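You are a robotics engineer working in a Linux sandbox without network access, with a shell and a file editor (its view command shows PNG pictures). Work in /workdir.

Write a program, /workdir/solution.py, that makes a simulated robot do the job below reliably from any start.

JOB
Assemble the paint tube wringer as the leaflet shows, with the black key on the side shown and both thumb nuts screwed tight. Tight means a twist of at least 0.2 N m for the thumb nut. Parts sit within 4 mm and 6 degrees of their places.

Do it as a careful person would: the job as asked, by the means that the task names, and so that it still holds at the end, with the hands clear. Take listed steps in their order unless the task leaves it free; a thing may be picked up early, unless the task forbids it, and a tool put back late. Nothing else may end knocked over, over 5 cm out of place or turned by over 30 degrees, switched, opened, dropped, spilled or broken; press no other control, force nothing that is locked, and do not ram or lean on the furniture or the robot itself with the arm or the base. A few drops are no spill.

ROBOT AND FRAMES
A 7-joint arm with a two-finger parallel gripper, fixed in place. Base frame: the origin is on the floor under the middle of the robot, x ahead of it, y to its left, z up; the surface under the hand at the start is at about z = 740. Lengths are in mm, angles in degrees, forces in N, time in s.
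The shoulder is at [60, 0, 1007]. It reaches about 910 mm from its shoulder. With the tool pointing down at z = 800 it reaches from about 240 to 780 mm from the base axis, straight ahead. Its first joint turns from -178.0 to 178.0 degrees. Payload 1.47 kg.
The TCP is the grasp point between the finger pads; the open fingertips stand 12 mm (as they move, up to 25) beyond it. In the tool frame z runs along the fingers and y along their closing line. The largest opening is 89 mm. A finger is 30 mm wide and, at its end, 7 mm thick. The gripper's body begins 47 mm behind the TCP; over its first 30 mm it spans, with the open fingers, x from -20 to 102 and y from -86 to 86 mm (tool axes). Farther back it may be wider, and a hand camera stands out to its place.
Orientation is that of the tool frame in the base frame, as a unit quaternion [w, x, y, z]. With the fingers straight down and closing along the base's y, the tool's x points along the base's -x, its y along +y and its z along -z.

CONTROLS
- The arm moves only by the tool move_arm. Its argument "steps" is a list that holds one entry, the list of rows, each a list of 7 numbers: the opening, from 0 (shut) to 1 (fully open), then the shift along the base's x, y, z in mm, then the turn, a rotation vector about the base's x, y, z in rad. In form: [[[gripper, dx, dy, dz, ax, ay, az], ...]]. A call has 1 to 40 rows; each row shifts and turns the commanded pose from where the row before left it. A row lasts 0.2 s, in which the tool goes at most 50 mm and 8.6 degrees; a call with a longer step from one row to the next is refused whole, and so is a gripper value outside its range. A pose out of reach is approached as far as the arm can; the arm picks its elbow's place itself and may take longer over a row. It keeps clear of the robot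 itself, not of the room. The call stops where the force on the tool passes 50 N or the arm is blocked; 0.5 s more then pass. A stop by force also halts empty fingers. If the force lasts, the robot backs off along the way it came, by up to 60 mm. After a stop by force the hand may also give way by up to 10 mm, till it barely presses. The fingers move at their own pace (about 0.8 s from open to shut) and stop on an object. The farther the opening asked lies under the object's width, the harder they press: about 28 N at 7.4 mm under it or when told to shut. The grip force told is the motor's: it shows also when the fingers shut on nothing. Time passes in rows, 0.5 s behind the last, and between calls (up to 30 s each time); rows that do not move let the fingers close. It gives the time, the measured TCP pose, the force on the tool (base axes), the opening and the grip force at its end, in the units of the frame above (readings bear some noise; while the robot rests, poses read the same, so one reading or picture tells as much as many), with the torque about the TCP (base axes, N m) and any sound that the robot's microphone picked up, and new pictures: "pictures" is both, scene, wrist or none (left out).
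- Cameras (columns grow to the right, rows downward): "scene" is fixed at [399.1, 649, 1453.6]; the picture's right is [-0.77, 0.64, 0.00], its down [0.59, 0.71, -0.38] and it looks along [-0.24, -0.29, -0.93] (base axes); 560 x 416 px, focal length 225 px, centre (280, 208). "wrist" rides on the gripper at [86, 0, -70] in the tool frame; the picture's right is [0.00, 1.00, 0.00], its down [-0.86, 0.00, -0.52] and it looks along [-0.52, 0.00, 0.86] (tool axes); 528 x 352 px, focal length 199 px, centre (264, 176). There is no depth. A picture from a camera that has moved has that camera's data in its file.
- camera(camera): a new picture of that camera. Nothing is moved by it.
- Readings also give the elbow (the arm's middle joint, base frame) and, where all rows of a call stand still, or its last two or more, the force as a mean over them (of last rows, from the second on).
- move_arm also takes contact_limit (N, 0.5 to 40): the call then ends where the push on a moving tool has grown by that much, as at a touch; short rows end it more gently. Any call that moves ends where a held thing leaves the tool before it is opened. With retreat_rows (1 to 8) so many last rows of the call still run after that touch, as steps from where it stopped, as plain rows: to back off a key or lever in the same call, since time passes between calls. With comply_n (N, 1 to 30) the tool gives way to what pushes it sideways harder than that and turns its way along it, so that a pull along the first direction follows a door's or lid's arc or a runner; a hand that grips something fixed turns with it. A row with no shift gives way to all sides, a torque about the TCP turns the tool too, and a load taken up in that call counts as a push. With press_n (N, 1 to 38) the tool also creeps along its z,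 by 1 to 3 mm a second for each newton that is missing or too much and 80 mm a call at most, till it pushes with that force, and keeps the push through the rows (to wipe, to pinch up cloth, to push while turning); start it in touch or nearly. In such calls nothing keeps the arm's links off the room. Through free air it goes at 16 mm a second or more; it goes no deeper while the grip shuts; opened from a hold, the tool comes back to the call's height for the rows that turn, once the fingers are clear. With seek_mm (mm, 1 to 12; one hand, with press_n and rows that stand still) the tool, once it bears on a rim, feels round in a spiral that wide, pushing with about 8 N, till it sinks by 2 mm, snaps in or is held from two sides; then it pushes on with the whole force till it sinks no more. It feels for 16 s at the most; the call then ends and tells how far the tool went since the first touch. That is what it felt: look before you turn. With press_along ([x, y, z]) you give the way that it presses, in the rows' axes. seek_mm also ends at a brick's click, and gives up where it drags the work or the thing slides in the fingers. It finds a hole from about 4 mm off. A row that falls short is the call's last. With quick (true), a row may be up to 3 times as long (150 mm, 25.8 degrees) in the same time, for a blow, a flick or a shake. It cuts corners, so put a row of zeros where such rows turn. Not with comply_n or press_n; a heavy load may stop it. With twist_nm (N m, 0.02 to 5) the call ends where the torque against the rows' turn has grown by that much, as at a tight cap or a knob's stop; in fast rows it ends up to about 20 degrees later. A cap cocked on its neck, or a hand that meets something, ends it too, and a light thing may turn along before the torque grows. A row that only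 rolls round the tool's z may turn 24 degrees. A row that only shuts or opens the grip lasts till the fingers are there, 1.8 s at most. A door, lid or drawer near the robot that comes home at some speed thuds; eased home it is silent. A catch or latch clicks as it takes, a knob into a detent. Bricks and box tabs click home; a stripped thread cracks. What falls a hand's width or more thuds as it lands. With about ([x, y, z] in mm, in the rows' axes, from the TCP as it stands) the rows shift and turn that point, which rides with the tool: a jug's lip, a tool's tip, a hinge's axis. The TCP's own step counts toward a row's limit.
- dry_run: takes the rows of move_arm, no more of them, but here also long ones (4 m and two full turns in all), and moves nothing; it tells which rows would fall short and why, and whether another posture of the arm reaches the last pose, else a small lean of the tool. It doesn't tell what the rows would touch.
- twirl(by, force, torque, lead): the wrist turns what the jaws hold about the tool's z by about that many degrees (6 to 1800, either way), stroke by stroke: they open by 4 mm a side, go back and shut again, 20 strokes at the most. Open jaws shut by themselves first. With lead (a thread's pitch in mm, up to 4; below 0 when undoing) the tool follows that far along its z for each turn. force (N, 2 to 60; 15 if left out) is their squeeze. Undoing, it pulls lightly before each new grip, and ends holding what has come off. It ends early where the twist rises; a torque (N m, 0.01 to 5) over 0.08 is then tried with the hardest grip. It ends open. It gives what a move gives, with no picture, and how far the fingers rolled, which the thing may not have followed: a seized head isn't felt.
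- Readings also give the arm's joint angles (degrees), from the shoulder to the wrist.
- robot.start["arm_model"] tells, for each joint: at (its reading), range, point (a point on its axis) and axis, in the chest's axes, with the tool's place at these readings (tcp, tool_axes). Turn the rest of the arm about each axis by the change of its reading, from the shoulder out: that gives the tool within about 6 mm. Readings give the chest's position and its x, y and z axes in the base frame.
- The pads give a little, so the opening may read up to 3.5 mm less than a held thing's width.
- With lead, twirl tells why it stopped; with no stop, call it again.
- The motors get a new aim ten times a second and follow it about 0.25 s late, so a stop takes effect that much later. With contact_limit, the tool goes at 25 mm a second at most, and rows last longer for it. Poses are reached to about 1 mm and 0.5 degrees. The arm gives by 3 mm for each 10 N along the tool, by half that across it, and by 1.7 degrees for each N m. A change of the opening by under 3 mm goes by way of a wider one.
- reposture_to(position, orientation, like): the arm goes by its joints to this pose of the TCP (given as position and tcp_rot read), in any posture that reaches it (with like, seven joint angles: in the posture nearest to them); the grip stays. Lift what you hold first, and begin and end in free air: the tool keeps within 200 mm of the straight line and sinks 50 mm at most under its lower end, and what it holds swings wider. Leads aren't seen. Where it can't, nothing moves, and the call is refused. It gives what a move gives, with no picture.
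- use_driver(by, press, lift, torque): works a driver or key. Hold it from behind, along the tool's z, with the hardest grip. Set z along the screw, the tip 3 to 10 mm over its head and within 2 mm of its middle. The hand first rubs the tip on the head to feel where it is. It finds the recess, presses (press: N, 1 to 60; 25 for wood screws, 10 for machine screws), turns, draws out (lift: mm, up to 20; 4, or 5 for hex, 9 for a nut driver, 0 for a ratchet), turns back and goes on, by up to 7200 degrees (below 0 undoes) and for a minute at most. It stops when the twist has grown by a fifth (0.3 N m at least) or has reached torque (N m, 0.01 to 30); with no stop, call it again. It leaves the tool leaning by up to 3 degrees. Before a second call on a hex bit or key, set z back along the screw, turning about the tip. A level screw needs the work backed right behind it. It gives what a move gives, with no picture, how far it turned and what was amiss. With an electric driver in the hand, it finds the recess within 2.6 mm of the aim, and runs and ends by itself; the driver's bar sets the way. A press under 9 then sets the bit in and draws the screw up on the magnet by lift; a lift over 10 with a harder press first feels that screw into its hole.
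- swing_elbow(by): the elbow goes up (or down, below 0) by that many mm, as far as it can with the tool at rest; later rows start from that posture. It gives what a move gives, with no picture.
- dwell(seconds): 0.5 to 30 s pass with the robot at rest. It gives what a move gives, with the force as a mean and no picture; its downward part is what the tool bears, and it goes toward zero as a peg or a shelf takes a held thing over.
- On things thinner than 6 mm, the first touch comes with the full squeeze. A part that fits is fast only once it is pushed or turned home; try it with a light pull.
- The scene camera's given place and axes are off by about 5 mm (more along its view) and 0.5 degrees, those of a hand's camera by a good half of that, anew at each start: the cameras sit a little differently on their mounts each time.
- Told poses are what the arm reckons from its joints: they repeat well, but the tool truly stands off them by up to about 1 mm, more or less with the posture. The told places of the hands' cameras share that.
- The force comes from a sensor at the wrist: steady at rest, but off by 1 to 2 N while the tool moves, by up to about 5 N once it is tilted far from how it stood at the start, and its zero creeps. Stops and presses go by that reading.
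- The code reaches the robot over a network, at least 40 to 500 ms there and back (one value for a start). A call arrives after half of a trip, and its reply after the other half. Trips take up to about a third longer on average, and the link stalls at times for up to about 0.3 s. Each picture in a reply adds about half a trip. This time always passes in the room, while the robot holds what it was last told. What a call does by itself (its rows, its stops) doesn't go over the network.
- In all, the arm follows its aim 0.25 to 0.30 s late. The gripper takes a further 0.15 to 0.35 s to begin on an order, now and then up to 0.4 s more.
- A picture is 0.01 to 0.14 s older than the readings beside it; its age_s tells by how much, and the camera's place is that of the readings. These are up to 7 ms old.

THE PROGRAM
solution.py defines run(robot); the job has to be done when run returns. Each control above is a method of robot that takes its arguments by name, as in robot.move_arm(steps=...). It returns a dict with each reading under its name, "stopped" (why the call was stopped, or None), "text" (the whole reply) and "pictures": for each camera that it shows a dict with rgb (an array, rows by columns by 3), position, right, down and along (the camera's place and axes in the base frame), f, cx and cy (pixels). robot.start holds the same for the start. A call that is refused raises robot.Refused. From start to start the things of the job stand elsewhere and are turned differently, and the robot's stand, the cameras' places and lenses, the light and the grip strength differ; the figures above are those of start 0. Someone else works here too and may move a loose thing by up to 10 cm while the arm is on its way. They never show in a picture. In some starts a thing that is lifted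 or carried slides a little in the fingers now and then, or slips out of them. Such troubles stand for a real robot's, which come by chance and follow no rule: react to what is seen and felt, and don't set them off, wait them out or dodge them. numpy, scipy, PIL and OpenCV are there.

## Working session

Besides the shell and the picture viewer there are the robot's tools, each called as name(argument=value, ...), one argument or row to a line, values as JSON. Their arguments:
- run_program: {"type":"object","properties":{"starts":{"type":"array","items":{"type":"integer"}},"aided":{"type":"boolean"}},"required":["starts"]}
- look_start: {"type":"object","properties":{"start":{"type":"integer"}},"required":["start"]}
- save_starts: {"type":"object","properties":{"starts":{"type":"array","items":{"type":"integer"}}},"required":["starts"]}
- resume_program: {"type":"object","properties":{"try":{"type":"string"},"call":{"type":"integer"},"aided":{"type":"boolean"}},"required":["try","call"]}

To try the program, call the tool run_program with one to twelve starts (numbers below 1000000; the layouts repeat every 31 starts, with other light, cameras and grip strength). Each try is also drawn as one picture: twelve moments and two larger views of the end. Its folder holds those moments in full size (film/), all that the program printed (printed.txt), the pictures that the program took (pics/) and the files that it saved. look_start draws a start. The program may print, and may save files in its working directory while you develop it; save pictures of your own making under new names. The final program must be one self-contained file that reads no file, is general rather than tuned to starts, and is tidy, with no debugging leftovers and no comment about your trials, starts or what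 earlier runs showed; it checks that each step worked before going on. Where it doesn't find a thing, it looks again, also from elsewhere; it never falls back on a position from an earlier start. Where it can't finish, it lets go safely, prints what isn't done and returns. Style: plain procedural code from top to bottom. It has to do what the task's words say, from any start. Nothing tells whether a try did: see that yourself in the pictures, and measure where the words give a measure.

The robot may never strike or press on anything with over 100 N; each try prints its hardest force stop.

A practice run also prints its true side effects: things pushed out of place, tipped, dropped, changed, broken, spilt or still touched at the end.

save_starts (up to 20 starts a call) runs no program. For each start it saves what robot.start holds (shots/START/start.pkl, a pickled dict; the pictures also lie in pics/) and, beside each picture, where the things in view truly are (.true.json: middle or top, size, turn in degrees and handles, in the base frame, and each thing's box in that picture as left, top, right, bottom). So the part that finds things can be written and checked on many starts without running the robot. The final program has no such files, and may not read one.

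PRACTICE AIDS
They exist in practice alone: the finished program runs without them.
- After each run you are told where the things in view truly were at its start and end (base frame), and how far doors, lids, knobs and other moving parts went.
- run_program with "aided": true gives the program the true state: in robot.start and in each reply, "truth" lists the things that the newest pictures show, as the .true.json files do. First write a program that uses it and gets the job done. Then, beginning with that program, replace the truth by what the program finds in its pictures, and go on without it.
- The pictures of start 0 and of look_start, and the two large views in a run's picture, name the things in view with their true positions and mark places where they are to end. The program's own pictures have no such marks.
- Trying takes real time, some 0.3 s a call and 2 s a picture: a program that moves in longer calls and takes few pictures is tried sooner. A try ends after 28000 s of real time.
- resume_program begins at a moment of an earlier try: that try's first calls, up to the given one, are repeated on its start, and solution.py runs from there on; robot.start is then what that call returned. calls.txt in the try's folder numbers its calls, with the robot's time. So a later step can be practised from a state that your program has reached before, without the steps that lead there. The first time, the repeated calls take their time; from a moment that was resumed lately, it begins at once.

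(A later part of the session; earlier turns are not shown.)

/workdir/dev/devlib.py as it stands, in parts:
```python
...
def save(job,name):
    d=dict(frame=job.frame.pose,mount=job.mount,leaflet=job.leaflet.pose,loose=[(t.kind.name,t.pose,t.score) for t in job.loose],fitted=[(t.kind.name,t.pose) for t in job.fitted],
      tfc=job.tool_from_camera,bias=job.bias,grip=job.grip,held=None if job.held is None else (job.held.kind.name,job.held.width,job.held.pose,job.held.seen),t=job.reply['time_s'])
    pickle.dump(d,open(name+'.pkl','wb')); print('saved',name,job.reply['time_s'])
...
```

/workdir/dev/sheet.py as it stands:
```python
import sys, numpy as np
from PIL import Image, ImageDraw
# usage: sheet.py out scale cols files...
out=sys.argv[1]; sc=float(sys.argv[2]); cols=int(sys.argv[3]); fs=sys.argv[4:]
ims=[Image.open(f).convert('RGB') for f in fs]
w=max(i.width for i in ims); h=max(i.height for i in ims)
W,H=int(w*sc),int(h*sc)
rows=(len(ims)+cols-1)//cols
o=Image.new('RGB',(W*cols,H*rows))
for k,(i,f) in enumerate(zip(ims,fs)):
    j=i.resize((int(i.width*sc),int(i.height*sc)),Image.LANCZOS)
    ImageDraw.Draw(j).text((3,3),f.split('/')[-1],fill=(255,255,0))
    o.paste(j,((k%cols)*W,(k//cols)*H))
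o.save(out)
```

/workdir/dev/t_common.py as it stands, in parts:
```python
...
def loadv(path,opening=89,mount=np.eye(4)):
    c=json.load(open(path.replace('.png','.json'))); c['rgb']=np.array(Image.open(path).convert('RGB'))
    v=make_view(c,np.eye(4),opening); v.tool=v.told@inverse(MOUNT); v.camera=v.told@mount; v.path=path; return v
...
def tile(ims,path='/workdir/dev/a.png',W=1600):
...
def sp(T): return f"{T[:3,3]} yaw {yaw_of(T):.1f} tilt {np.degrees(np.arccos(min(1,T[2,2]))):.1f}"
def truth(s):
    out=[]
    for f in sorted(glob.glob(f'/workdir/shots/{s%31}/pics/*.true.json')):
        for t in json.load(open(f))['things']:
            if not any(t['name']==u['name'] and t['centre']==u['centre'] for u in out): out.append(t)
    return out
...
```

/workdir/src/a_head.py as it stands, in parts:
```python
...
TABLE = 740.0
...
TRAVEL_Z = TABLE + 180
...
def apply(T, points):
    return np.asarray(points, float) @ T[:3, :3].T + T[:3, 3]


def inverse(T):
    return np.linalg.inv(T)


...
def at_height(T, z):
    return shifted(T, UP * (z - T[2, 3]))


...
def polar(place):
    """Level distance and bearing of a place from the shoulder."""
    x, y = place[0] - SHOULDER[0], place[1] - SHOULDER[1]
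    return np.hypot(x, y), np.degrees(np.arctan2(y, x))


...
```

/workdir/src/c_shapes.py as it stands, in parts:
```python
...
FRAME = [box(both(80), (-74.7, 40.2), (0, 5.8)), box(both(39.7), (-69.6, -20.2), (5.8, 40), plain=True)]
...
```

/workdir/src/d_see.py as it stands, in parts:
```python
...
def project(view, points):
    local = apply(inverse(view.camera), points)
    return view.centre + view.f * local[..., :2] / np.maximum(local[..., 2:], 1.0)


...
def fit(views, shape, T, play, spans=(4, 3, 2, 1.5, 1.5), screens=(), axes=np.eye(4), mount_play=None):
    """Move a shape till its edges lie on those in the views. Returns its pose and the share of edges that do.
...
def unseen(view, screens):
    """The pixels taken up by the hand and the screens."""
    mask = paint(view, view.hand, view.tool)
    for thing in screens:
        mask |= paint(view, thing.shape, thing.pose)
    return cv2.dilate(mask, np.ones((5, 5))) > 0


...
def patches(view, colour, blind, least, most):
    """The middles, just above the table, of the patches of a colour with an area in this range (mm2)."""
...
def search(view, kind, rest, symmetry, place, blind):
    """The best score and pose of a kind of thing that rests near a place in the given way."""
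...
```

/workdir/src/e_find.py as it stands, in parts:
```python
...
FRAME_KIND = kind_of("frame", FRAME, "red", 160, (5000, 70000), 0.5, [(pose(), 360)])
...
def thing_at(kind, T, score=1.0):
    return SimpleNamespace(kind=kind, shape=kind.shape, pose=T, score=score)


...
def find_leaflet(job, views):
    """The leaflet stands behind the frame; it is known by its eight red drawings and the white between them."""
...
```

run_program(
  starts=[1,2,3,4,5,6],
  aided=true,
)

```text
start 1: the program ran to its end; ended at 98 s after 27 calls; force stops 0; side effects: none; picture: runs/018_start1/film.png
truly, at the start (base frame, mm): rimmed roller middle [242.0, 745.0, 767.0], turned -42.0 degrees; key roller middle [303.0, 793.0, 767.0], turned -42.0 degrees; bearing block middle [267.0, 454.0, 756.0], turned -145.0 degrees; bearing block middle [381.0, 645.0, 756.0], turned 178.0 degrees; bridge plate middle [547.0, 478.0, 752.0], turned -173.0 degrees; thumb nut middle [316.0, 416.0, 747.0], turned 25.0 degrees; thumb nut middle [374.0, 480.0, 747.0], turned -117.0 degrees
truly, at the end (base frame, mm): rimmed roller middle [242.0, 745.0, 767.0], turned -42.0 degrees; key roller middle [303.0, 793.0, 767.0], turned -42.0 degrees; bearing block middle [267.0, 454.0, 756.0], turned -145.0 degrees; bearing block middle [381.0, 645.0, 756.0], turned 178.0 degrees; bridge plate middle [547.0, 478.0, 752.0], turned -173.0 degrees; thumb nut middle [316.0, 416.0, 747.0], turned 25.0 degrees; thumb nut middle [374.0, 480.0, 747.0], turned -117.0 degrees; leaflet middle [532.0, 783.0, 873.0], turned -42.0 degrees; blank canvas middle [808.0, 208.0, 793.0], turned -45.0 degrees
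   roller [236.86 749.49 766.85] 0.1 0.47 0.63
   roller [292.66 800.43 766.89] 0.53 0.53 0.39
   roller [289.09 821.53 753.92] 0.33 0.43 0.35
   roller [293.14 801.13 766.64] 0.57 0.54 0.41
   roller [287.63 826.49 753.92] 0.32 0.42 0.36
   stock bea 0.83 (44 -138 16); bri 0.82 (224 77 -0); bea 0.78 (-11 77 16); thu 0.76 (101 -45 7); thu 0.68 (104 -131 7); rim 0.63 (-181 51 27); key 0.54 (-183 127 26); cra 0.37 (-182 89 0);
Stopped: the key's side could not be read from the leaflet. Not done: rimmed roller, key roller, first bearing block, second bearing block, bridge plate, first thumb nut, second thumb nut.



                                                                                                                                                                                                                                                                                                                                                                                                                                                                                                                                                                                                                                                                                                                                                                                                                                                                                                                                                                                                                                                                                                                                                                                                                                                                                                                                                                                                                                                                                                                                                            
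END fitted 0 t 97.7 real 135 cpu 18

start 2: the program ran to its end; ended at 903 s after 388 calls; force stops 0; side effects: none; picture: runs/018_start2/film.png
truly, at the start (base frame, mm): rimmed roller middle [105.0, 436.0, 767.0], turned -41.0 degrees; key roller middle [165.0, 484.0, 767.0], turned -41.0 degrees; bearing block middle [476.0, 209.0, 756.0], turned 118.0 degrees; bearing block middle [417.0, 496.0, 756.0], turned 122.0 degrees; bridge plate middle [445.0, 309.0, 752.0], turned -146.0 degrees; thumb nut middle [346.0, 210.0, 747.0], turned -144.0 degrees; thumb nut middle [485.0, 414.0, 747.0], turned -158.0 degrees
truly, at the end (base frame, mm): rimmed roller middle [334.0, 441.0, 775.0], turned -45.0 degrees; key roller middle [344.0, 432.0, 801.0], turned -45.0 degrees; bearing block middle [300.0, 476.0, 822.0], turned 136.0 degrees; bridge plate middle [334.0, 442.0, 852.0], turned -45.0 degrees; thumb nut middle [358.0, 393.0, 853.0], turned -156.0 degrees; thumb nut middle [311.0, 488.0, 853.0], turned -99.0 degrees; roller cradle middle [130.0, 465.0, 754.0], turned -41.0 degrees; leaflet middle [477.0, 730.0, 873.0], turned -52.0 degrees
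ch a [ 0.17 -0.81  5.89] [0.4, 0.0, -0.3]
   in hand 25.1 0.61 [-0.89  0.1   0.71  0.01  0.38 -0.  ] TRUE [-1.8  0.7 -1.4] {'tilt': 179}
   frame 0.73 [ 0.08 -0.25  0.12  0.    0.01  0.  ]
   lowered [1.2 0. ] None [-0.44  1.2  -1.05] [-0.1, 2.9, 0.0]
   sits 0.55 [-0.21  0.03  2.39  0.02  0.58 -0.  ] TRUE [ 0.4 -0.6 -6.5] {'yaw': -60.0, 'tilt': 180}
   frame 0.72 [ 0.16 -0.54 -0.25 -0.   -0.    0.07]
   stroke None 141.0 16.7 [0.2, 2.1, 3.9] [-49.49  16.15 141.3 ]
   frame 0.73 [ 0.39 -0.47 -0.31 -0.01 -0.01  0.09]
   stroke None 140.0 16.7 [-0.4, 0.7, 2.6] [-49.09  16.62 141.03]
   frame 0.72 [ 0.22 -0.54 -0.18 -0.01 -0.    0.07]
   stroke stopped in row 4: the held thing left the tool; the commande -129.0 16.3 [0.5, 0.2, 0.5] [-49.14  16.29 140.88]
   twirl 0.3 None 50.0 -30.2
   twirl 0.26 None 50.0 -28.4
   twirl 0.23 None 50.0 -26.8
   twirl 0.23 None 50.0 -25.8
Stopped: a thumb nut could not be screwed tight. Not done: second thumb nut.



                                                                                                                                                                                                                                                                                                                                                                                                                                                                                                                                                                                                                                                                                                                                                                                                                                                                                                                                                                                                                                                                                                                                                                                                                                                                                                                                                                                                                                                                                               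                                                             
END fitted 6 t 902.9 real 1187 cpu 69

start 3: the program ran to its end; ended at 105 s after 30 calls; force stops 0; side effects: none; picture: runs/018_start3/film.png
truly, at the start (base frame, mm): rimmed roller middle [81.0, 478.0, 767.0], turned -57.0 degrees; key roller middle [152.0, 508.0, 767.0], turned -57.0 degrees; bearing block middle [560.0, 281.0, 756.0], turned -101.0 degrees; bearing block middle [341.0, 594.0, 756.0], turned 76.0 degrees; bridge plate middle [415.0, 213.0, 752.0], turned 168.0 degrees; thumb nut middle [467.0, 483.0, 747.0], turned 163.0 degrees; thumb nut middle [197.0, 339.0, 747.0], turned 138.0 degrees
truly, at the end (base frame, mm): rimmed roller middle [81.0, 478.0, 767.0], turned -57.0 degrees; key roller middle [152.0, 508.0, 767.0], turned -57.0 degrees; bearing block middle [560.0, 281.0, 756.0], turned -101.0 degrees; bearing block middle [341.0, 594.0, 756.0], turned 76.0 degrees; bridge plate middle [415.0, 213.0, 752.0], turned 168.0 degrees; thumb nut middle [467.0, 483.0, 747.0], turned 163.0 degrees; thumb nut middle [197.0, 339.0, 747.0], turned 138.0 degrees; leaflet middle [510.0, 671.0, 873.0], turned -48.0 degrees; blank canvas middle [808.0, 66.0, 793.0], turned -45.0 degrees; canvas block middle [808.0, 66.0, 762.0], turned -45.0 degrees
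   roller [144.1 520.7 766.8] 0.82 0.6 0.38
   roller [144.1  520.72 766.8 ] 0.82 0.6 0.37
   roller [ 79.14 480.   766.62] 0.0 0.35 0.52
   roller [ 79.26 479.93 766.61] 0.0 0.36 0.52
   roller [ 80.84 473.59 766.95] 0.03 0.26 0.38
   stock bri 0.77 (218 -104 0); thu 0.75 (-25 -169 7); thu 0.74 (64 124 7); bea 0.73 (-105 114 16); key 0.60 (-190 -79 27); rim 0.52 (-207 -154 26); bea 0.49 (273 47 17); cra 0.35 (-198 -116 0);
   key side -35 86.72033582414899 104.4326433454241
   key side 35 104.90265546526227 110.62833077566962
Stopped: the key's side could not be read from the leaflet. Not done: rimmed roller, key roller, first bearing block, second bearing block, bridge plate, first thumb nut, second thumb nut.



                                                                                                                                                                                                                                                                                                                                                                                                                                                                                                                                                                                                                                                                                                                                                                                                                                                                                                                                                                                                                                                                                                                                                                                                                                                                                                                                                                                                                                                                                                                                                            
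END fitted 0 t 104.9 real 165 cpu 29

start 4: the program ran to its end; ended at 760 s after 309 calls; force stops 0; side effects: none; picture: runs/018_start4/film.png
truly, at the start (base frame, mm): rimmed roller middle [109.0, 496.0, 767.0], turned -64.0 degrees; key roller middle [183.0, 518.0, 767.0], turned -64.0 degrees; bearing block middle [526.0, 266.0, 756.0], turned 111.0 degrees; bearing block middle [280.0, 289.0, 756.0], turned 170.0 degrees; bridge plate middle [610.0, 249.0, 752.0], turned -149.0 degrees; thumb nut middle [478.0, 294.0, 747.0], turned 15.0 degrees; thumb nut middle [382.0, 257.0, 747.0], turned 37.0 degrees
truly, at the end (base frame, mm): bridge plate middle [369.0, 406.0, 852.0], turned -45.0 degrees; thumb nut middle [346.0, 453.0, 853.0], turned 46.0 degrees; thumb nut middle [393.0, 358.0, 853.0], turned 25.0 degrees; blank canvas middle [844.0, 31.0, 793.0], turned -45.0 degrees; canvas block middle [844.0, 31.0, 762.0], turned -45.0 degrees
0.1 -0.1] {'tilt': 180}
   in hand 25.2 0.44 [-1.11 -0.    0.63  0.01  0.67 -0.  ] TRUE [-3.3  0.  -0.2] {'tilt': 180}
   in hand 25.2 0.41 [-0.74 -0.02  0.33 -0.01  0.79  0.  ] TRUE [-3.3  0.9  0.1] {'tilt': 180}
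   frame 0.8 [-0.05 -0.18 -0.44  0.    0.   -0.03]
   lowered [0 0] stopped in row 3: the force on the tool changed by as much a [-0.33  0.67  6.95] [0.4, 0.1, 0.7]
   in hand 25.2 0.46 [-1.21  0.04  0.48  0.01  2.11 -0.  ] TRUE [-3.6  0.5 -0.7] {'tilt': 178}
   frame 0.83 [-0.19 -0.48 -0.1  -0.   -0.   -0.05]
   lowered [1.2 0. ] None [ 1.95  0.96 -2.08] [1.4, -1.0, 1.2]
   sits 0.43 [-0.78 -0.06  1.12  0.06  0.29 -0.  ] TRUE [-0.6  0.3 -6.5] {'yaw': 46.0, 'tilt': 180}
   == thumb nut 669.8 [67.6, 15.1, -11.0, 106.2, 3.3, 59.0, -52.1]
   stock cra 0.55 (-236 -84 1);
   stock cra 0.33 (-237 -85 -0);
   stock
   stock
   stock
   stock
   stock cra 0.36 (-236 -85 0);
   stock
Stopped: no thumb nut was found. Not done: second thumb nut.



                                                                                                                                                                                                                                                                                                                                                                                                                                                                                                                                                                                                                                                                                                                                                                                                                                                                                                                                                                                                                                                                                                                                                                                                                                                                                                                                                                                                                                                                                                                                                            
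END fitted 6 t 759.9 real 995 cpu 74

start 5: the program ran to its end; ended at 94 s after 27 calls; force stops 0; side effects: none; picture: runs/018_start5/film.png
truly, at the start (base frame, mm): rimmed roller middle [133.0, 612.0, 767.0], turned -24.0 degrees; key roller middle [176.0, 676.0, 767.0], turned -24.0 degrees; bearing block middle [356.0, 514.0, 756.0], turned -138.0 degrees; bearing block middle [388.0, 340.0, 756.0], turned 149.0 degrees; bridge plate middle [448.0, 263.0, 752.0], turned -84.0 degrees; thumb nut middle [330.0, 347.0, 747.0], turned -139.0 degrees; thumb nut middle [405.0, 479.0, 747.0], turned -169.0 degrees
truly, at the end (base frame, mm): rimmed roller middle [133.0, 612.0, 767.0], turned -24.0 degrees; key roller middle [176.0, 676.0, 767.0], turned -24.0 degrees; bearing block middle [356.0, 514.0, 756.0], turned -138.0 degrees; bearing block middle [388.0, 340.0, 756.0], turned 149.0 degrees; bridge plate middle [448.0, 263.0, 752.0], turned -84.0 degrees; thumb nut middle [330.0, 347.0, 747.0], turned -139.0 degrees; thumb nut middle [405.0, 479.0, 747.0], turned -169.0 degrees; leaflet middle [535.0, 623.0, 873.0], turned -31.0 degrees; blank canvas middle [773.0, 101.0, 793.0], turned -45.0 degrees
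   roller [131.08 612.7  767.13] 0.03 0.45 0.64
   roller [162.48 682.11 766.86] 0.81 0.54 0.38
   roller [149.77 699.25 753.92] 0.38 0.27 0.35
   roller [159.22 683.76 766.88] 0.49 0.54 0.38
   roller [166.93 698.39 753.91] 0.5 0.36 0.28
   stock bri 0.80 (255 -46 -0); bea 0.73 (13 67 16); thu 0.73 (73 78 7); thu 0.73 (113 -69 7); bea 0.69 (159 -33 16); rim 0.64 (-214 -21 27); key 0.54 (-241 50 27); cra 0.37 (-228 14 -0);
Stopped: the key's side could not be read from the leaflet. Not done: rimmed roller, key roller, first bearing block, second bearing block, bridge plate, first thumb nut, second thumb nut.



                                                                                                                                                                                                                                                                                                                                                                                                                                                                                                                                                                                                                                                                                                                                                                                                                                                                                                                                                                                                                                                                                                                                                                                                                                                                                                                                                                                                                                                                                                                                                            
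END fitted 0 t 93.9 real 145 cpu 25

start 6: the program ran to its end; ended at 873 s after 341 calls; force stops 0; side effects: none; picture: runs/018_start6/film.png
truly, at the start (base frame, mm): rimmed roller middle [604.0, 379.0, 767.0], turned -126.0 degrees; key roller middle [658.0, 323.0, 767.0], turned -126.0 degrees; bearing block middle [488.0, 65.0, 756.0], turned 83.0 degrees; bearing block middle [536.0, -31.0, 756.0], turned 25.0 degrees; bridge plate middle [636.0, -130.0, 752.0], turned 78.0 degrees; thumb nut middle [697.0, 171.0, 749.0], turned -48.0 degrees; thumb nut middle [733.0, 59.0, 747.0], turned -133.0 degrees; roller cradle middle [635.0, 356.0, 754.0], turned -126.0 degrees
truly, at the end (base frame, mm): rimmed roller middle [648.0, 126.0, 775.0], turned -90.0 degrees; key roller middle [648.0, 112.0, 801.0], turned -90.0 degrees; bearing block middle [648.0, 75.0, 822.0], turned 91.0 degrees; bearing block middle [648.0, 176.0, 822.0], turned 90.0 degrees; bridge plate middle [647.0, 126.0, 852.0], turned 90.0 degrees; thumb nut middle [697.0, 171.0, 749.0], turned -48.0 degrees; thumb nut middle [631.0, 75.0, 853.0], turned -159.0 degrees; leaflet middle [911.0, 201.0, 873.0], turned -91.0 degrees; roller cradle middle [635.0, 356.0, 754.0], turned -126.0 degrees; mountain canvas middle [720.0, 566.0, 751.0], turned 180.0 degrees; lake canvas middle [638.0, 566.0, 751.0], turned 0.0 degrees
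3 -0.    0.    0.  ]
   == thumb nut 793.9 [29.1, 50.4, -22.8, 69.3, 19.5, 63.8, 5.2]
   stock thu 0.65 (-46 51 7);
   grasp True 4.17 0.0 0.0 0
   pre None 0.38 [ 0.78  0.07  0.01  0.   -0.   -0.  ]
   multi 0.65 [-0.27  0.01 -0.19  0.01  0.01  0.  ] [700.36 170.89 746.85] -0.0 TRUE [-3.4  0.1  2.1] {'yaw': -48.0, 'tilt': 15}
   down stopped in row 10: the force on the tool changed by as much  [-0.89 -0.48  8.05  0.07  0.16 -0.18] [-1.2, -0.2, 0.5]
   == thumb nut 831.9 [28.7, 51.3, -22.5, 68.8, 19.4, 63.6, 5.4]
   stock thu 0.56 (-46 51 7);
   grasp True 4.17 0.0 0.0 0
   pre None 0.34 [ 0.53 -0.47  0.01 -0.    0.    0.  ]
   multi 0.59 [-0.3   0.09  0.19 -0.    0.02 -0.  ] [699.78 170.75 747.24] 0.0 TRUE [-2.8  0.2  1.8] {'yaw': -48.0, 'tilt': 15}
   down stopped in row 9: the force on the tool changed by as much a [ 0.36  0.05  8.14  0.02 -0.23 -0.3 ] [-0.6, 0.2, 0.5]
Stopped: the thumb nut could not be put in. Not done: second thumb nut.



                                                                                                                                                                                                                                                                                                                                                                                                                                                                                                                                                                                                                                                                                                                                                                                                                                                                                                                                                                                                                                                                                                                                                                                                                                                                                                                                                                                                                                                                                                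                                                            
END fitted 6 t 872.8 real 1141 cpu 126
```

```bash
cd /workdir && cat > dev/t11.py <<'EOF'
exec(open('/workdir/dev/t_common.py').read())
for s in range(31):
    print(s,[(t['name'][:3],t['tilt']) for t in truth(s) if t['name'] in('thumb nut','bearing block','bridge plate','key roller','rimmed roller') and t['tilt']], [ (round(polar(t['centre'])[0]),t['yaw']) for t in truth(s) if t['name']=='leaflet'])
EOF
python3 dev/t11.py; grep -v "^ *$" runs/018_start2/printed.txt | cut -c1-170 | sed -n '/saved s5/,$p'
```

```text
0 [] [(797, -48.0)]
1 [] []
2 [] []
3 [] []
4 [] []
5 [] []
6 [('thu', 15)] []
7 [] []
8 [] []
9 [] []
10 [] []
11 [] []
12 [] []
13 [] []
14 [] []
15 [] []
16 [] []
17 [] []
18 [] []
19 [] []
20 [] []
21 [] []
22 [] []
23 [] []
24 [] []
25 [] []
26 [] []
27 [] []
28 [] []
29 [] []
30 [] []
saved s5 482.3
   == thumb nut 482.3 [40.0, 12.7, 19.5, 109.9, -5.2, 58.3, 53.5]
   stock thu 0.78 (171 -155 7); cra 0.53 (315 -312 0);
   grasp True 0.0 0.0 0.0 0
   pre None 0.68 [ 0.36  0.01 -0.    0.   -0.    0.  ]
   multi 0.85 [-0.25  0.    0.33  0.01 -0.01  0.  ] [345.66 210.69 747.38] 0.0 TRUE [ 0.3 -0.7 -0.4] {'yaw': -144.0, 'tilt': 0}
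   shut 25.5 28.1 0.81 [-0.69  0.12  0.61 -0.12  0.09 -0.21] TRUE [ 0.  -1.3  0.4] {'tilt': 1}
   in hand 25.5 0.67 [-0.29 -0.01  0.34  0.03  0.12 -0.  ] TRUE [ 0.9 -1.4  0. ] {'tilt': 1}
   in hand 25.5 0.76 [ 0.01 -0.01  0.09  0.03  0.29 -0.  ] TRUE [ 0.1 -1.4 -0.1] {'tilt': 1}
   frame 0.91 [ 0.04  0.19 -0.28 -0.    0.01 -0.03]
   lowered [0 0] None [-0.04  0.26  0.3 ] [-0.2, -1.1, 3.2]
   sits 0.73 [-0.01 -0.09 -0.11 -0.15 -0.72 -0.02] TRUE [ 0.8 -0.8 -0.5] {'yaw': -128.0, 'tilt': 0}
   frame 0.79 [ 0.18  0.07 -0.16 -0.01 -0.    0.07]
   stroke None 141.9 25.8 [0.6, 1.2, -0.3] [ 50.49 -17.97 138.75]
   stroke None 149.2 25.1 [1.5, 2.3, -4.8] [ 50.29 -18.21 138.15]
   stroke None 150.0 25.1 [1.0, 0.9, -2.9] [ 50.   -17.5  138.85]
   stroke None 150.3 25.1 [1.1, -2.1, -0.1] [ 50.28 -18.2  139.05]
   stroke None 149.8 25.1 [0.3, 0.6, -0.1] [ 50.21 -17.57 139.35]
   stroke None 150.6 25.1 [0.2, 3.6, -0.2] [ 49.92 -16.86 139.45]
   stroke None 149.9 25.1 [0.0, 0.3, -0.3] [ 49.86 -17.5  139.45]
   stroke stopped in row 6: the torque grew by the amount asked; the c -71.3 25.1 [0.0, -0.3, 0.3] [ 50.99 -16.74 139.55]
   twirl 0.3 None 50.0 -57.7
   twirl 0.26 the twist at the wrist rose to the torque asked for 17.0 -74.7
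   sits 0.73 [ 0.02 -0.16  0.67 -0.25 -0.43 -0.01] TRUE [ 0.8 -0.8 -0. ] {'yaw': -156.0, 'tilt': 0}
saved s6 683.2
   == thumb nut 683.2 [57.4, 7.3, -4.6, 116.2, 0.6, 56.7, 49.5]
   stock thu 0.77 (125 88 7);
   grasp True 0.01 0.0 0.0 0
   pre None 0.78 [-0.36  0.67 -0.05 -0.   -0.    0.  ]
   multi 0.88 [ 0.22 -0.41  0.56 -0.02 -0.01  0.  ] [484.18 414.77 747.57] 0.0 TRUE [ 0.8 -0.8 -0.6] {'yaw': -158.0, 'tilt': 0}
   shut 25.5 28.4 0.72 [-0.16 -0.04  0.26 -0.31 -0.17 -0.26] TRUE [ 1.2 -0.2  0.6] {'tilt': 0}
   in hand 25.5 0.73 [-0.45  0.    0.42 -0.01 -0.23  0.  ] TRUE [ 1.4 -0.2  0.6] {'tilt': 0}
   LOST 0.0 stopped in row 12: the held thing left the tool; the command [-39.35  23.45 180.96] 719.0
   == thumb nut 722.4 [70.5, 15.6, -10.0, 97.8, 2.6, 66.5, 106.3]
   stock thu 0.60 (83 70 7);
   stock thu 0.72 (83 70 7);
   grasp True 0.32 0.0 0.0 0
   pre None 0.58 [ 1.59  1.3  -0.05  0.   -0.    0.  ]
   multi 0.76 [-1.39 -1.02 -1.28 -0.    0.02 -0.  ] [441.8  432.3  745.55] -0.0 TRUE [ 0.2 -1.3  1.4] {'yaw': -76.0, 'tilt': 180}
   shut 25.1 27.5 0.4 [ 1.83 -0.36 -0.82 -0.08  0.27  0.05] TRUE [-1.7  1.5 -1.4] {'tilt': 180}
   in hand 25.1 0.53 [-0.54  0.09  0.53  0.01 -0.16 -0.  ] TRUE [-1.5  1.2 -1.8] {'tilt': 180}
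   in hand 25.1 0.55 [-0.64  0.11  0.74  0.    0.1   0.  ] TRUE [-1.9  0.5 -1.6] {'tilt': 180}
   frame 0.76 [-0.05 -0.42  0.1  -0.    0.   -0.03]
   lowered [0 0] stopped in row 3: the force on the tool changed by as much a [ 0.17 -0.81  5.89] [0.4, 0.0, -0.3]
   in hand 25.1 0.61 [-0.89  0.1   0.71  0.01  0.38 -0.  ] TRUE [-1.8  0.7 -1.4] {'tilt': 179}
   frame 0.73 [ 0.08 -0.25  0.12  0.    0.01  0.  ]
   lowered [1.2 0. ] None [-0.44  1.2  -1.05] [-0.1, 2.9, 0.0]
   sits 0.55 [-0.21  0.03  2.39  0.02  0.58 -0.  ] TRUE [ 0.4 -0.6 -6.5] {'yaw': -60.0, 'tilt': 180}
   frame 0.72 [ 0.16 -0.54 -0.25 -0.   -0.    0.07]
   stroke None 141.0 16.7 [0.2, 2.1, 3.9] [-49.49  16.15 141.3 ]
   frame 0.73 [ 0.39 -0.47 -0.31 -0.01 -0.01  0.09]
   stroke None 140.0 16.7 [-0.4, 0.7, 2.6] [-49.09  16.62 141.03]
   frame 0.72 [ 0.22 -0.54 -0.18 -0.01 -0.    0.07]
   stroke stopped in row 4: the held thing left the tool; the commande -129.0 16.3 [0.5, 0.2, 0.5] [-49.14  16.29 140.88]
   twirl 0.3 None 50.0 -30.2
   twirl 0.26 None 50.0 -28.4
   twirl 0.23 None 50.0 -26.8
   twirl 0.23 None 50.0 -25.8
Stopped: a thumb nut could not be screwed tight. Not done: second thumb nut.
END fitted 6 t 902.9 real 1187 cpu 69
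```

```bash
cd /workdir && ls runs/018_start2/pics/*wrist.png | tail -16; python3 - <<'EOF'
import glob
from PIL import Image
fs=sorted(glob.glob('/workdir/runs/018_start2/pics/*wrist.png'))[-14:-2]
o=Image.new('RGB',(1600,1200))
for k,f in enumerate(fs):
    o.paste(Image.open(f).crop((184,130,344,290)).resize((400,400),Image.BICUBIC),(k%4*400,k//4*400))
o.save('/workdir/dev/a.png')
EOF
```

```text
runs/018_start2/pics/335_wrist.png
runs/018_start2/pics/337_wrist.png
runs/018_start2/pics/343_wrist.png
runs/018_start2/pics/345_wrist.png
runs/018_start2/pics/347_wrist.png
runs/018_start2/pics/349_wrist.png
runs/018_start2/pics/351_wrist.png
runs/018_start2/pics/355_wrist.png
runs/018_start2/pics/357_wrist.png
runs/018_start2/pics/359_wrist.png
runs/018_start2/pics/367_wrist.png
runs/018_start2/pics/376_wrist.png
runs/018_start2/pics/378_wrist.png
runs/018_start2/pics/380_wrist.png
runs/018_start2/pics/393_wrist.png
runs/018_start2/pics/405_wrist.png
```

View /workdir/dev/a.png

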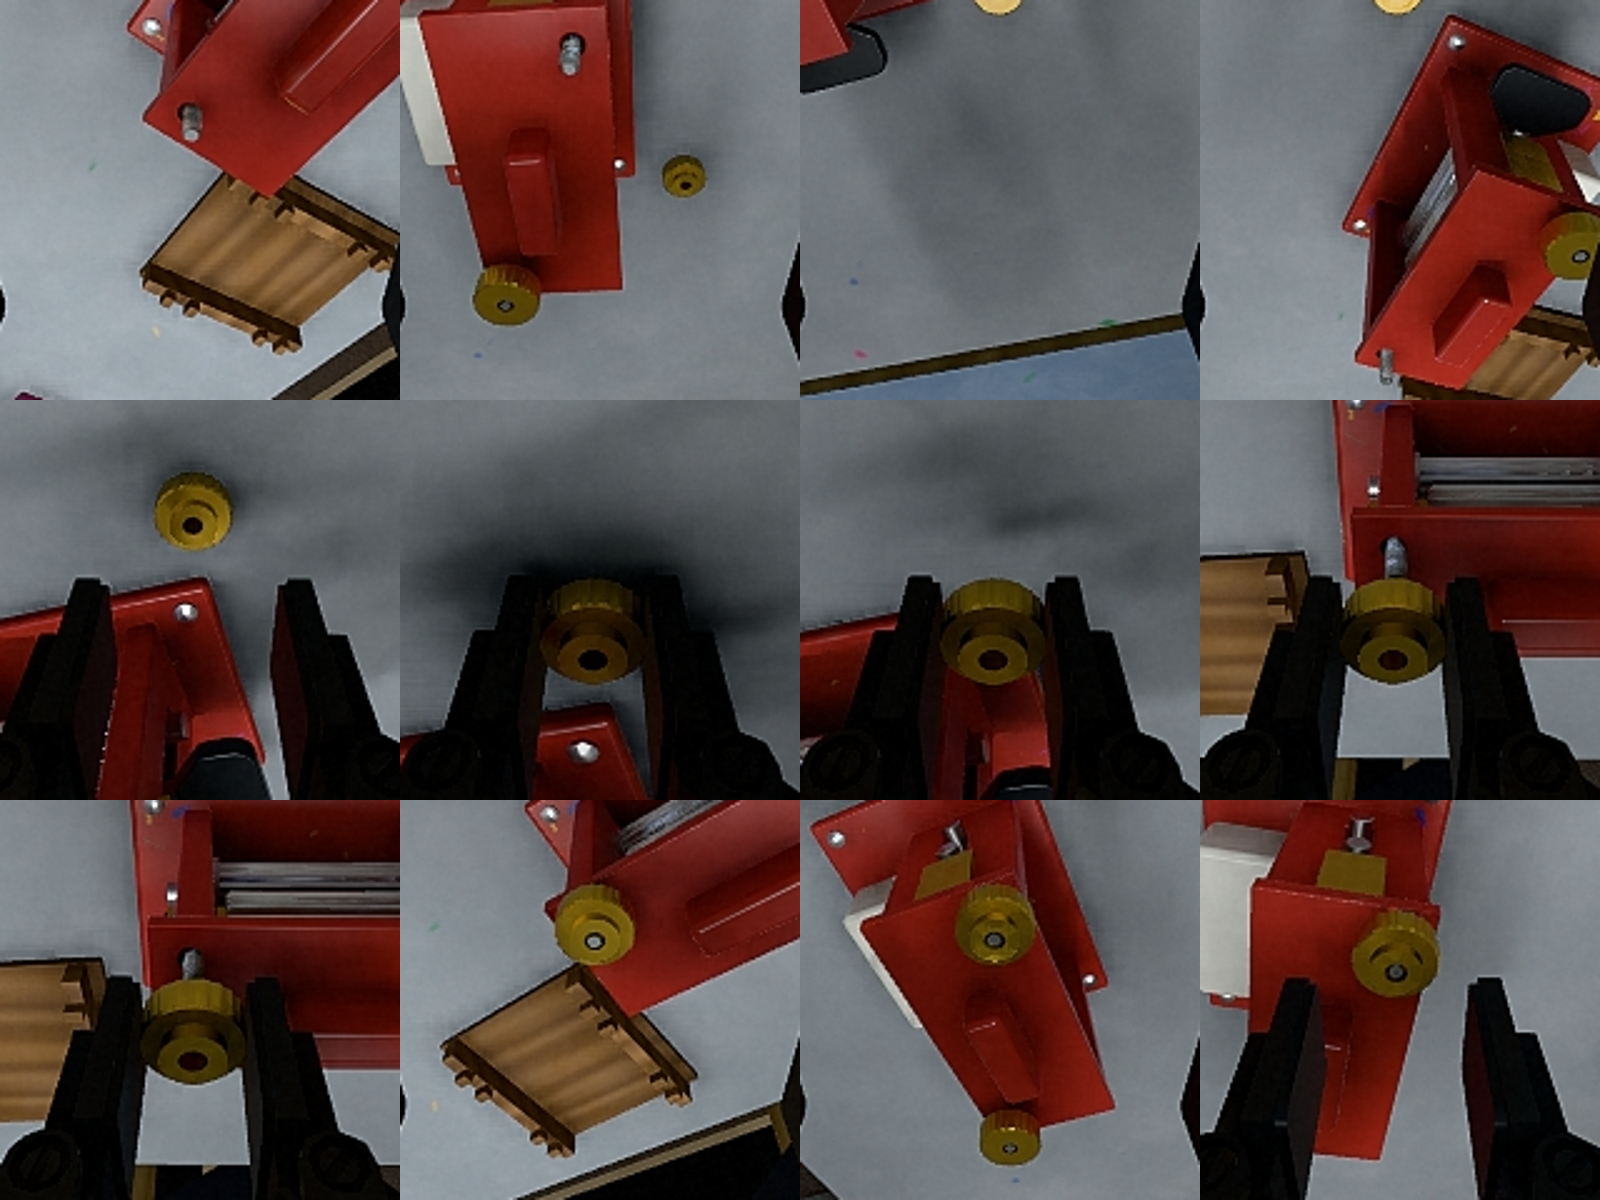

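```bash
cd /workdir && grep -v "^ *$" runs/018_start2/printed.txt | cut -c1-150 | sed -n '1,/saved s5/p' | grep -v "roller \[\|frame 0\| pre "; echo; grep -h "LOST\|SLID\|twirl\|sits" runs/018_start4/printed.txt runs/018_start6/printed.txt | cut -c1-150
```

```text
   stock bri 0.90 (171 -15 -0); bea 0.82 (19 98 16); thu 0.76 (125 88 7); bea 0.76 (263 -64 16); thu 0.73 (171 -155 7); key 0.67 (-164 -90 27); rim 0.
   key side -35 93.6191907610212 12.545847756522042
saved s0 71.4
   == rimmed roller 71.4 [41.0, 40.6, 25.9, 70.6, -17.5, 72.5, -116.9]
   stock rim 0.82 (-158 -166 27); key 0.69 (-163 -90 27); cra 0.35 (-160 -129 0);
   grasp True 3.21 0.01 0.0 16
   multi 0.89 [-0.23  0.28  0.32  0.17  0.19  0.02] [104.86 435.89 767.22] -40.95 TRUE [ 0.1  0.1 -0.2] {'yaw': -41.0, 'tilt': 0}
   shut 25.5 27.8 0.84 [-0.99  0.01  0.71  0.39  0.04  0.09] TRUE [ 0.2 -0.4  0.2] {'tilt': 0}
   in hand 25.5 0.86 [ 0.05 -0.01 -0.1   0.    0.02  0.09] TRUE [ 0.2 -0.3  0. ] {'tilt': 0}
   in hand 25.5 0.86 [-0.31 -0.02  1.3   0.    0.43  0.09] TRUE [-0.6 -0.5  2.4] {'tilt': 0}
   lowered [0 0] None [-0.62 -0.34 15.94] [0.4, 0.2, -1.6]
   sits 0.77 [-0.03  0.22  0.96  0.12  1.03  0.07] TRUE [ 0.1 -0.2  1. ] {'yaw': -45.0, 'tilt': 0}
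saved s1 157.8
   == key roller 157.8 [44.6, 12.3, 14.6, 110.0, -3.6, 58.3, 52.4]
   stock key 0.75 (-164 -90 27); cra 0.57 (-161 -128 1);
   grasp True 0.05 0.02 0.0 0
   multi 0.83 [ 0.05  0.02 -0.22 -0.   -0.01  0.01] [154.25 493.46 766.67] -41.05 TRUE [10.8 -9.5  0.3] {'yaw': -41.0, 'tilt': 0}
   shut 25.5 27.0 0.69 [-0.66 -0.05  0.1  -0.21  0.06 -0.03] TRUE [13.8  0.4 -0.4] {'tilt': 0}
   LOST 0.0 None [-163.5   -89.68   91.96] 191.8
   == key roller 194.9 [63.6, 12.5, 16.2, 117.7, -4.5, 50.1, 123.4]
   stock key 0.79 (-162 -89 27); cra 0.40 (-161 -126 0);
   grasp True 1.02 0.01 0.0 0
   multi 0.84 [ 0.02  0.02 -0.13 -0.01 -0.02 -0.01] [155.84 492.98 766.66] -41.22 TRUE [10.2 -9.   0.3] {'yaw': -41.0, 'tilt': 0}
   shut 25.5 28.2 0.78 [ 0.02 -0.13 -0.26 -0.02 -0.02  0.07] TRUE [13.7  0.3 -0.3] {'tilt': 0}
   in hand 25.5 0.64 [-0.   -0.17 -0.02  0.01  0.1  -0.15] TRUE [14.3 -0.1 -0.1] {'tilt': 0}
   in hand 25.5 0.71 [0.01 0.09 0.07 0.01 0.02 0.01] TRUE [14.7  0.1  0.3] {'tilt': 0}
   lowered [0 0] None [-0.11  0.78  0.77] [-0.8, -1.1, 3.3]
   sits 0.86 [ 0.24 -0.04  0.49  0.07  0.06 -0.11] TRUE [10.1 -9.2  1. ] {'yaw': -45.0, 'tilt': 0}
saved s2 256.9
   == bearing block 256.9 [35.3, 13.2, 24.6, 109.9, -6.5, 58.3, -45.4]
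   stock bea 0.79 (19 98 16); thu 0.79 (125 87 7);
   grasp True 0.04 0.01 0.0 0
   multi 0.91 [ 0.18  0.14  0.2   0.01  0.03 -0.21] [416.42 496.97 756.63] 122.8 TRUE [ 0.6 -1.  -0.6] {'yaw': 122.0, 'tilt': 0}
   shut 20.9 28.2 0.82 [-0.44 -0.18  0.94 -0.15  0.18  1.02] TRUE [ 0.6  1.1 -0.4] {'tilt': 0}
   in hand 20.9 0.77 [-0.49 -0.05  0.49 -0.03  0.43  0.02] TRUE [0.8 1.  0.1] {'tilt': 0}
   in hand 20.9 0.75 [-0.58 -0.05  0.64 -0.01  0.7  -0.01] TRUE [-0.   1.   0.1] {'tilt': 0}
   lowered [0 0] stopped in row 4: the force on the tool changed by as much a [-0.17  0.13 30.89] [-0.3, -0.2, -1.0]
   in hand 20.9 0.76 [-0.61 -0.03  0.68 -0.01  0.77  0.  ] TRUE [-0.   0.8 -0. ] {'tilt': 0}
   lowered [1.2 0. ] stopped in row 4: the force on the tool changed by as much a [ 0.83  0.67 31.75] [-1.2, -0.2, 0.2]
   in hand 20.9 0.75 [-0.89 -0.03  0.92 -0.03  1.22  0.01] TRUE [ 0.   0.8 -0.1] {'tilt': 0}
   lowered [0.6  1.04] stopped in row 4: the force on the tool changed by as much a [ 0.03 -0.15 31.59] [-0.7, -0.8, 0.2]
   in hand 20.9 0.76 [-0.56 -0.    0.64 -0.02  0.87  0.01] TRUE [ 0.9  1.  -0.4] {'tilt': 0}
   lowered [-0.6   1.04] stopped in row 4: the force on the tool changed by as much a [-0.36  0.01 30.65] [-0.3, -0.8, -0.8]
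   in hand 20.9 0.75 [-0.76 -0.05  0.83 -0.02  0.85  0.01] TRUE [0.7 1.5 0.1] {'tilt': 0}
   lowered [-1.2  0. ] None [-0.41  0.2   0.41] [-0.2, -0.7, 3.6]
   sits 0.86 [-0.14  0.48  0.96 -0.04 -0.04  0.1 ] TRUE [-0.3  0.2  0.5] {'yaw': 136.0, 'tilt': 0}
saved s3 333.9
   == bearing block 333.9 [35.4, 10.8, 18.2, 112.4, -4.0, 57.3, -47.2]
   stock bri 0.92 (171 -14 -0); bea 0.82 (264 -63 16); thu 0.78 (171 -155 7);
   grasp True 0.06 0.01 0.0 0
   multi 0.94 [ 0.13  0.1   0.2   0.    0.02 -0.37] [475.43 209.95 756.7 ] 119.13 TRUE [ 0.6 -0.9 -0.7] {'yaw': 118.0, 'tilt': 0}
   shut 20.9 28.1 0.79 [-0.14 -0.14  0.62 -0.01  0.07  0.79] TRUE [-0.   1.1 -0.3] {'tilt': 0}
   in hand 20.9 0.79 [-0.41 -0.01  0.46 -0.01  0.29  0.02] TRUE [ 0.3  1.  -0.2] {'tilt': 0}
   in hand 20.9 0.81 [-0.58 -0.14  0.65 -0.01  0.84 -0.01] TRUE [ 0.2  0.4 -0. ] {'tilt': 0}
   lowered [0 0] None [ 0.13 -0.14 -1.57] [0.5, 0.5, -0.6]
   sits 0.94 [ 0.8  -0.    1.07  0.09 -0.04  0.6 ] TRUE [ 1.4 -0.6  0.5] {'yaw': 136.0, 'tilt': 0}
saved s4 388.8
   == bridge plate 388.8 [35.3, 16.8, 31.0, 106.2, -9.9, 59.9, -43.2]
   stock bri 0.92 (171 -14 0); thu 0.80 (125 88 7); thu 0.77 (171 -155 7);
   grasp True 0.23 0.01 0.0 0
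   multi 0.83 [ 0.23  0.07  0.3   0.07 -0.18 -0.04] [444.56 309.8  740.44] 34.37 TRUE [ 0.5 -0.8 -0.4] {'yaw': -146.0, 'tilt': 0}
   shut 14.1 27.8 0.86 [-0.18 -0.08 -0.09  0.09  0.    0.16] TRUE [0.1 0.5 0.5] {'tilt': 0}
   in hand 14.1 0.84 [-0.08 -0.03  0.12 -0.02  0.    0.01] TRUE [0.7 0.3 0.5] {'tilt': 0}
   LOST 0.0 stopped in row 9: the held thing left the tool; the commande [130.16  -5.97 181.08] 422.2
   == bridge plate 425.1 [24.4, 6.2, 20.1, 110.1, -2.6, 64.1, -13.2]
   stock bri 0.82 (171 -16 0); thu 0.76 (171 -155 7); thu 0.70 (125 88 7);
   grasp True 0.23 0.02 0.0 0
   multi 0.82 [ 0.1   0.01  0.09  0.07 -0.09  0.05] [442.86 308.54 740.09] 34.79 TRUE [ 0.2 -0.5 -0.1] {'yaw': -145.0, 'tilt': 0}
   shut 14.1 28.3 0.78 [ 0.3   0.    0.21 -0.26 -0.15 -0.22] TRUE [0.9 0.5 0.1] {'tilt': 0}
   in hand 14.1 0.82 [-0.06 -0.04  0.13 -0.02 -0.04  0.05] TRUE [0.8 1.  0.1] {'tilt': 0}
   in hand 14.1 0.78 [-0.06 -0.05  0.26  0.01 -0.14  0.1 ] TRUE [ 0.  -0.4  0.1] {'tilt': 0}
   lowered [0 0] stopped in row 6: the force on the tool changed by as much a [-0.52  0.51 -0.05] [-0.1, 0.2, 0.3]
   sits 0.77 [ 0.22  0.79  0.55  0.53  0.19 -0.34] TRUE [ 0.1  0.8 -0. ] {'yaw': -45.0, 'tilt': 0}
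saved s5 482.3

   sits 0.65 [-0.05 -0.06  1.67  0.03  0.27 -0.05] TRUE [-1.  -0.4  1. ] {'yaw': -45.0, 'tilt': 0}
   SLID TRUE [-10.4  -0.5  -2. ] {'tilt': 0}
   sits 0.68 [-0.62  0.89  0.21  0.04  0.11 -0.27] TRUE [ 8.  -8.4  1. ] {'yaw': -45.0, 'tilt': 0}
   sits 0.77 [-0.2   0.18  0.39 -0.06  0.06 -0.16] TRUE [-0.4  1.   0.5] {'yaw': 135.0, 'tilt': 0}
   SLID TRUE [ 0.4 -0.4  0.2] {'tilt': 0}
   sits 0.83 [ 0.21 -0.12  0.11 -0.09  0.13  0.45] TRUE [0.4 0.3 0.5] {'yaw': 136.0, 'tilt': 0}
   sits 0.63 [-0.33  0.46 -0.31  0.02  0.36 -0.17] TRUE [-1.   0.6 -0. ] {'yaw': -45.0, 'tilt': 0}
   sits 0.69 [ 0.   -0.14 -0.48 -0.   -0.58 -0.  ] TRUE [-0.3 -0.  -0.5] {'yaw': 53.0, 'tilt': 0}
   twirl 0.3 the twist at the wrist rose to the torque asked for 31.0 -85.2
   sits 0.83 [-0.26 -0.03  0.13 -0.06  0.17  0.  ] TRUE [-0.3 -0.  -0. ] {'yaw': 25.0, 'tilt': 0}
   LOST 0.0 None [155.73  -1.86  75.17] 599.0
   sits 0.43 [-0.78 -0.06  1.12  0.06  0.29 -0.  ] TRUE [-0.6  0.3 -6.5] {'yaw': 46.0, 'tilt': 180}
   sits 0.82 [ 0.16  1.03  0.83 -0.17  0.    0.03] TRUE [-0.4  1.1  1. ] {'yaw': -90.0, 'tilt': 0}
   sits 0.89 [-0.16  0.07  0.28 -0.24 -0.54 -0.21] TRUE [ -0.4 -12.9   1. ] {'yaw': -90.0, 'tilt': 0}
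   sits 0.86 [-0.08  0.11  0.76 -0.01  0.35  0.13] TRUE [-0.4  0.1  0.5] {'yaw': 91.0, 'tilt': 0}
   sits 0.91 [-0.25  0.57  0.38  0.09 -0.1   0.17] TRUE [-0.5  1.1  0.5] {'yaw': 90.0, 'tilt': 0}
   sits 0.82 [ 0.46 -0.49  0.1   0.26 -0.64 -0.12] TRUE [-0.4  0.1 -0. ] {'yaw': 90.0, 'tilt': 0}
   sits 0.75 [ 0.08 -0.22  0.14 -0.19  0.2   0.01] TRUE [-0.4  0.1 -0.5] {'yaw': -133.0, 'tilt': 0}
   twirl 0.3 None 50.0 -72.1
   twirl 0.26 the twist at the wrist rose to the torque asked for 1.0 -92.9
   sits 0.75 [-0.18 -0.16  0.48 -0.26  0.51  0.02] TRUE [-0.4  0.1 -0. ] {'yaw': -159.0, 'tilt': 0}
```

```bash
cd /workdir && python3 dev/sheet.py dev/a.png 0.75 4 $(ls runs/018_start1/pics/*wrist.png | tail -4) $(ls runs/018_start3/pics/*wrist.png | tail -4) $(ls runs/018_start5/pics/*wrist.png | tail -4)
```

```text
(no output)
```

View /workdir/dev/a.png

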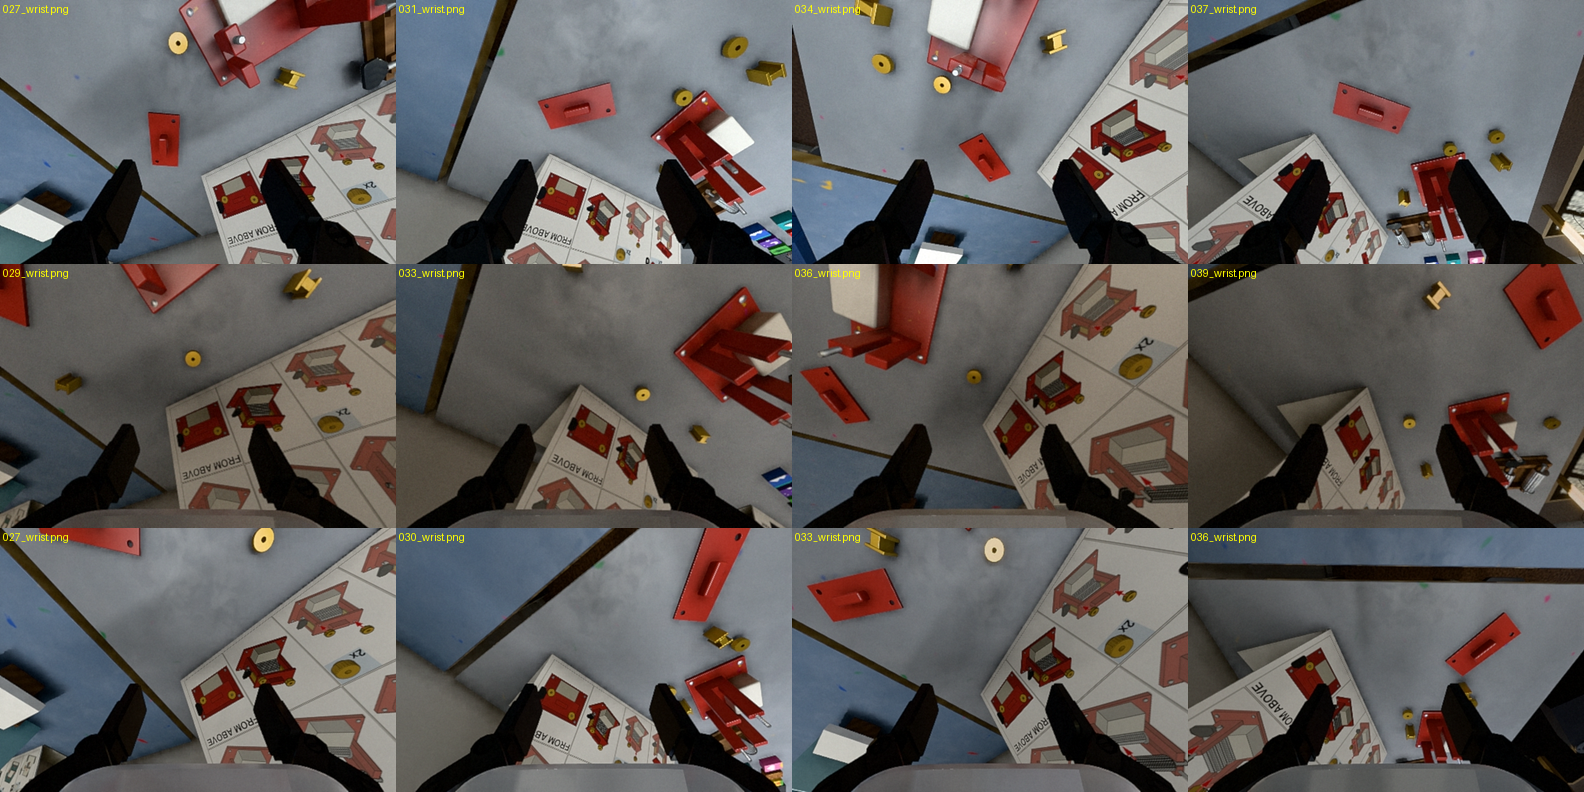

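```bash
cd /workdir && cat >> dev/t_common.py <<'EOF'
def resurvey(d,n=None):
    """redo frame+mount+leaflet from a run's pictures"""
    calls=sorted(glob.glob(d+'/pics/*_wrist.png'))[1:]
    V=[loadv(p,89) for p in calls[:20]]
    k=[i for i,v in enumerate(V) if abs(v.tool[2,3]-TRAVEL_Z)<8][0]
    best=None
    for view in V[:k]:
        blind=unseen(view,[])
        for place in patches(view,"red",blind,*FRAME_KIND.area):
            score,T=search(view,FRAME_KIND,*FRAME_KIND.rests[0],place,blind)
            if score>.6:
                T,share=fit([view],FRAME,T,(10,10,5,0,0,5))
                if share>.55 and (best is None or score*share>best.score): best=thing_at(FRAME_KIND,at_height(T,TABLE),score*share)
    views=V[k:k+6]
    T,_=fit(views,FRAME,best.pose,(10,10,0,0,0,4),(10,8,6,4,3),mount_play=(5,5,5,.5,.5,.5))
    T,share=fit(views,FRAME,T,(3,3,0,0,0,1),(2,1.5,1.5),mount_play=(2,2,2,.3,.3,.3))
    best.pose=T; M=inverse(views[0].told)@views[0].camera
    for v in V: v.camera=v.told@M
    job=SimpleNamespace(frame=best,mount=M,fitted=[],loose=[])
    return job,V[:k+6],V[k+6:]
EOF
cat > dev/t12.py <<'EOF'
exec(open('/workdir/dev/t_common.py').read())
ims=[]
for s in (1,3,5,2):
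    job,V,R=resurvey(f'/workdir/runs/018_start{s}')
    L=find_leaflet(job,V); print(s,sp(L.pose),L.score,apply(L.pose,(0,150,0)))
    xs,ys=np.meshgrid(np.arange(0,260,1.0),np.arange(150,-30,-1.0)); P=apply(L.pose,np.dstack([xs,ys,0*xs]))
    for v in R[:3]:
        im=cv2.remap(v.rgb,project(v,P).astype(np.float32),None,cv2.INTER_CUBIC).clip(0,255).astype(np.uint8)
        cv2.rectangle(im,(100,150-86),(204,150-64),(0,255,0)); ims.append(cv2.resize(im,None,fx=2,fy=2))
tile(ims)
EOF
python3 dev/t12.py
```

```text
1 [466.6  712.52 745.  ] yaw -42.3 tilt 60.0 0.22773513 [517.06 768.01 874.9 ]
3 [452.4  613.49 745.  ] yaw -42.0 tilt 60.0 0.22171336 [502.58 669.24 874.9 ]
5 [507.94 549.37 745.  ] yaw -30.4 tilt 60.0 0.25112775 [545.93 614.04 874.9 ]
2 [401.99 670.47 745.  ] yaw -51.6 tilt 60.0 0.2557943 [460.74 717.08 874.9 ]
```

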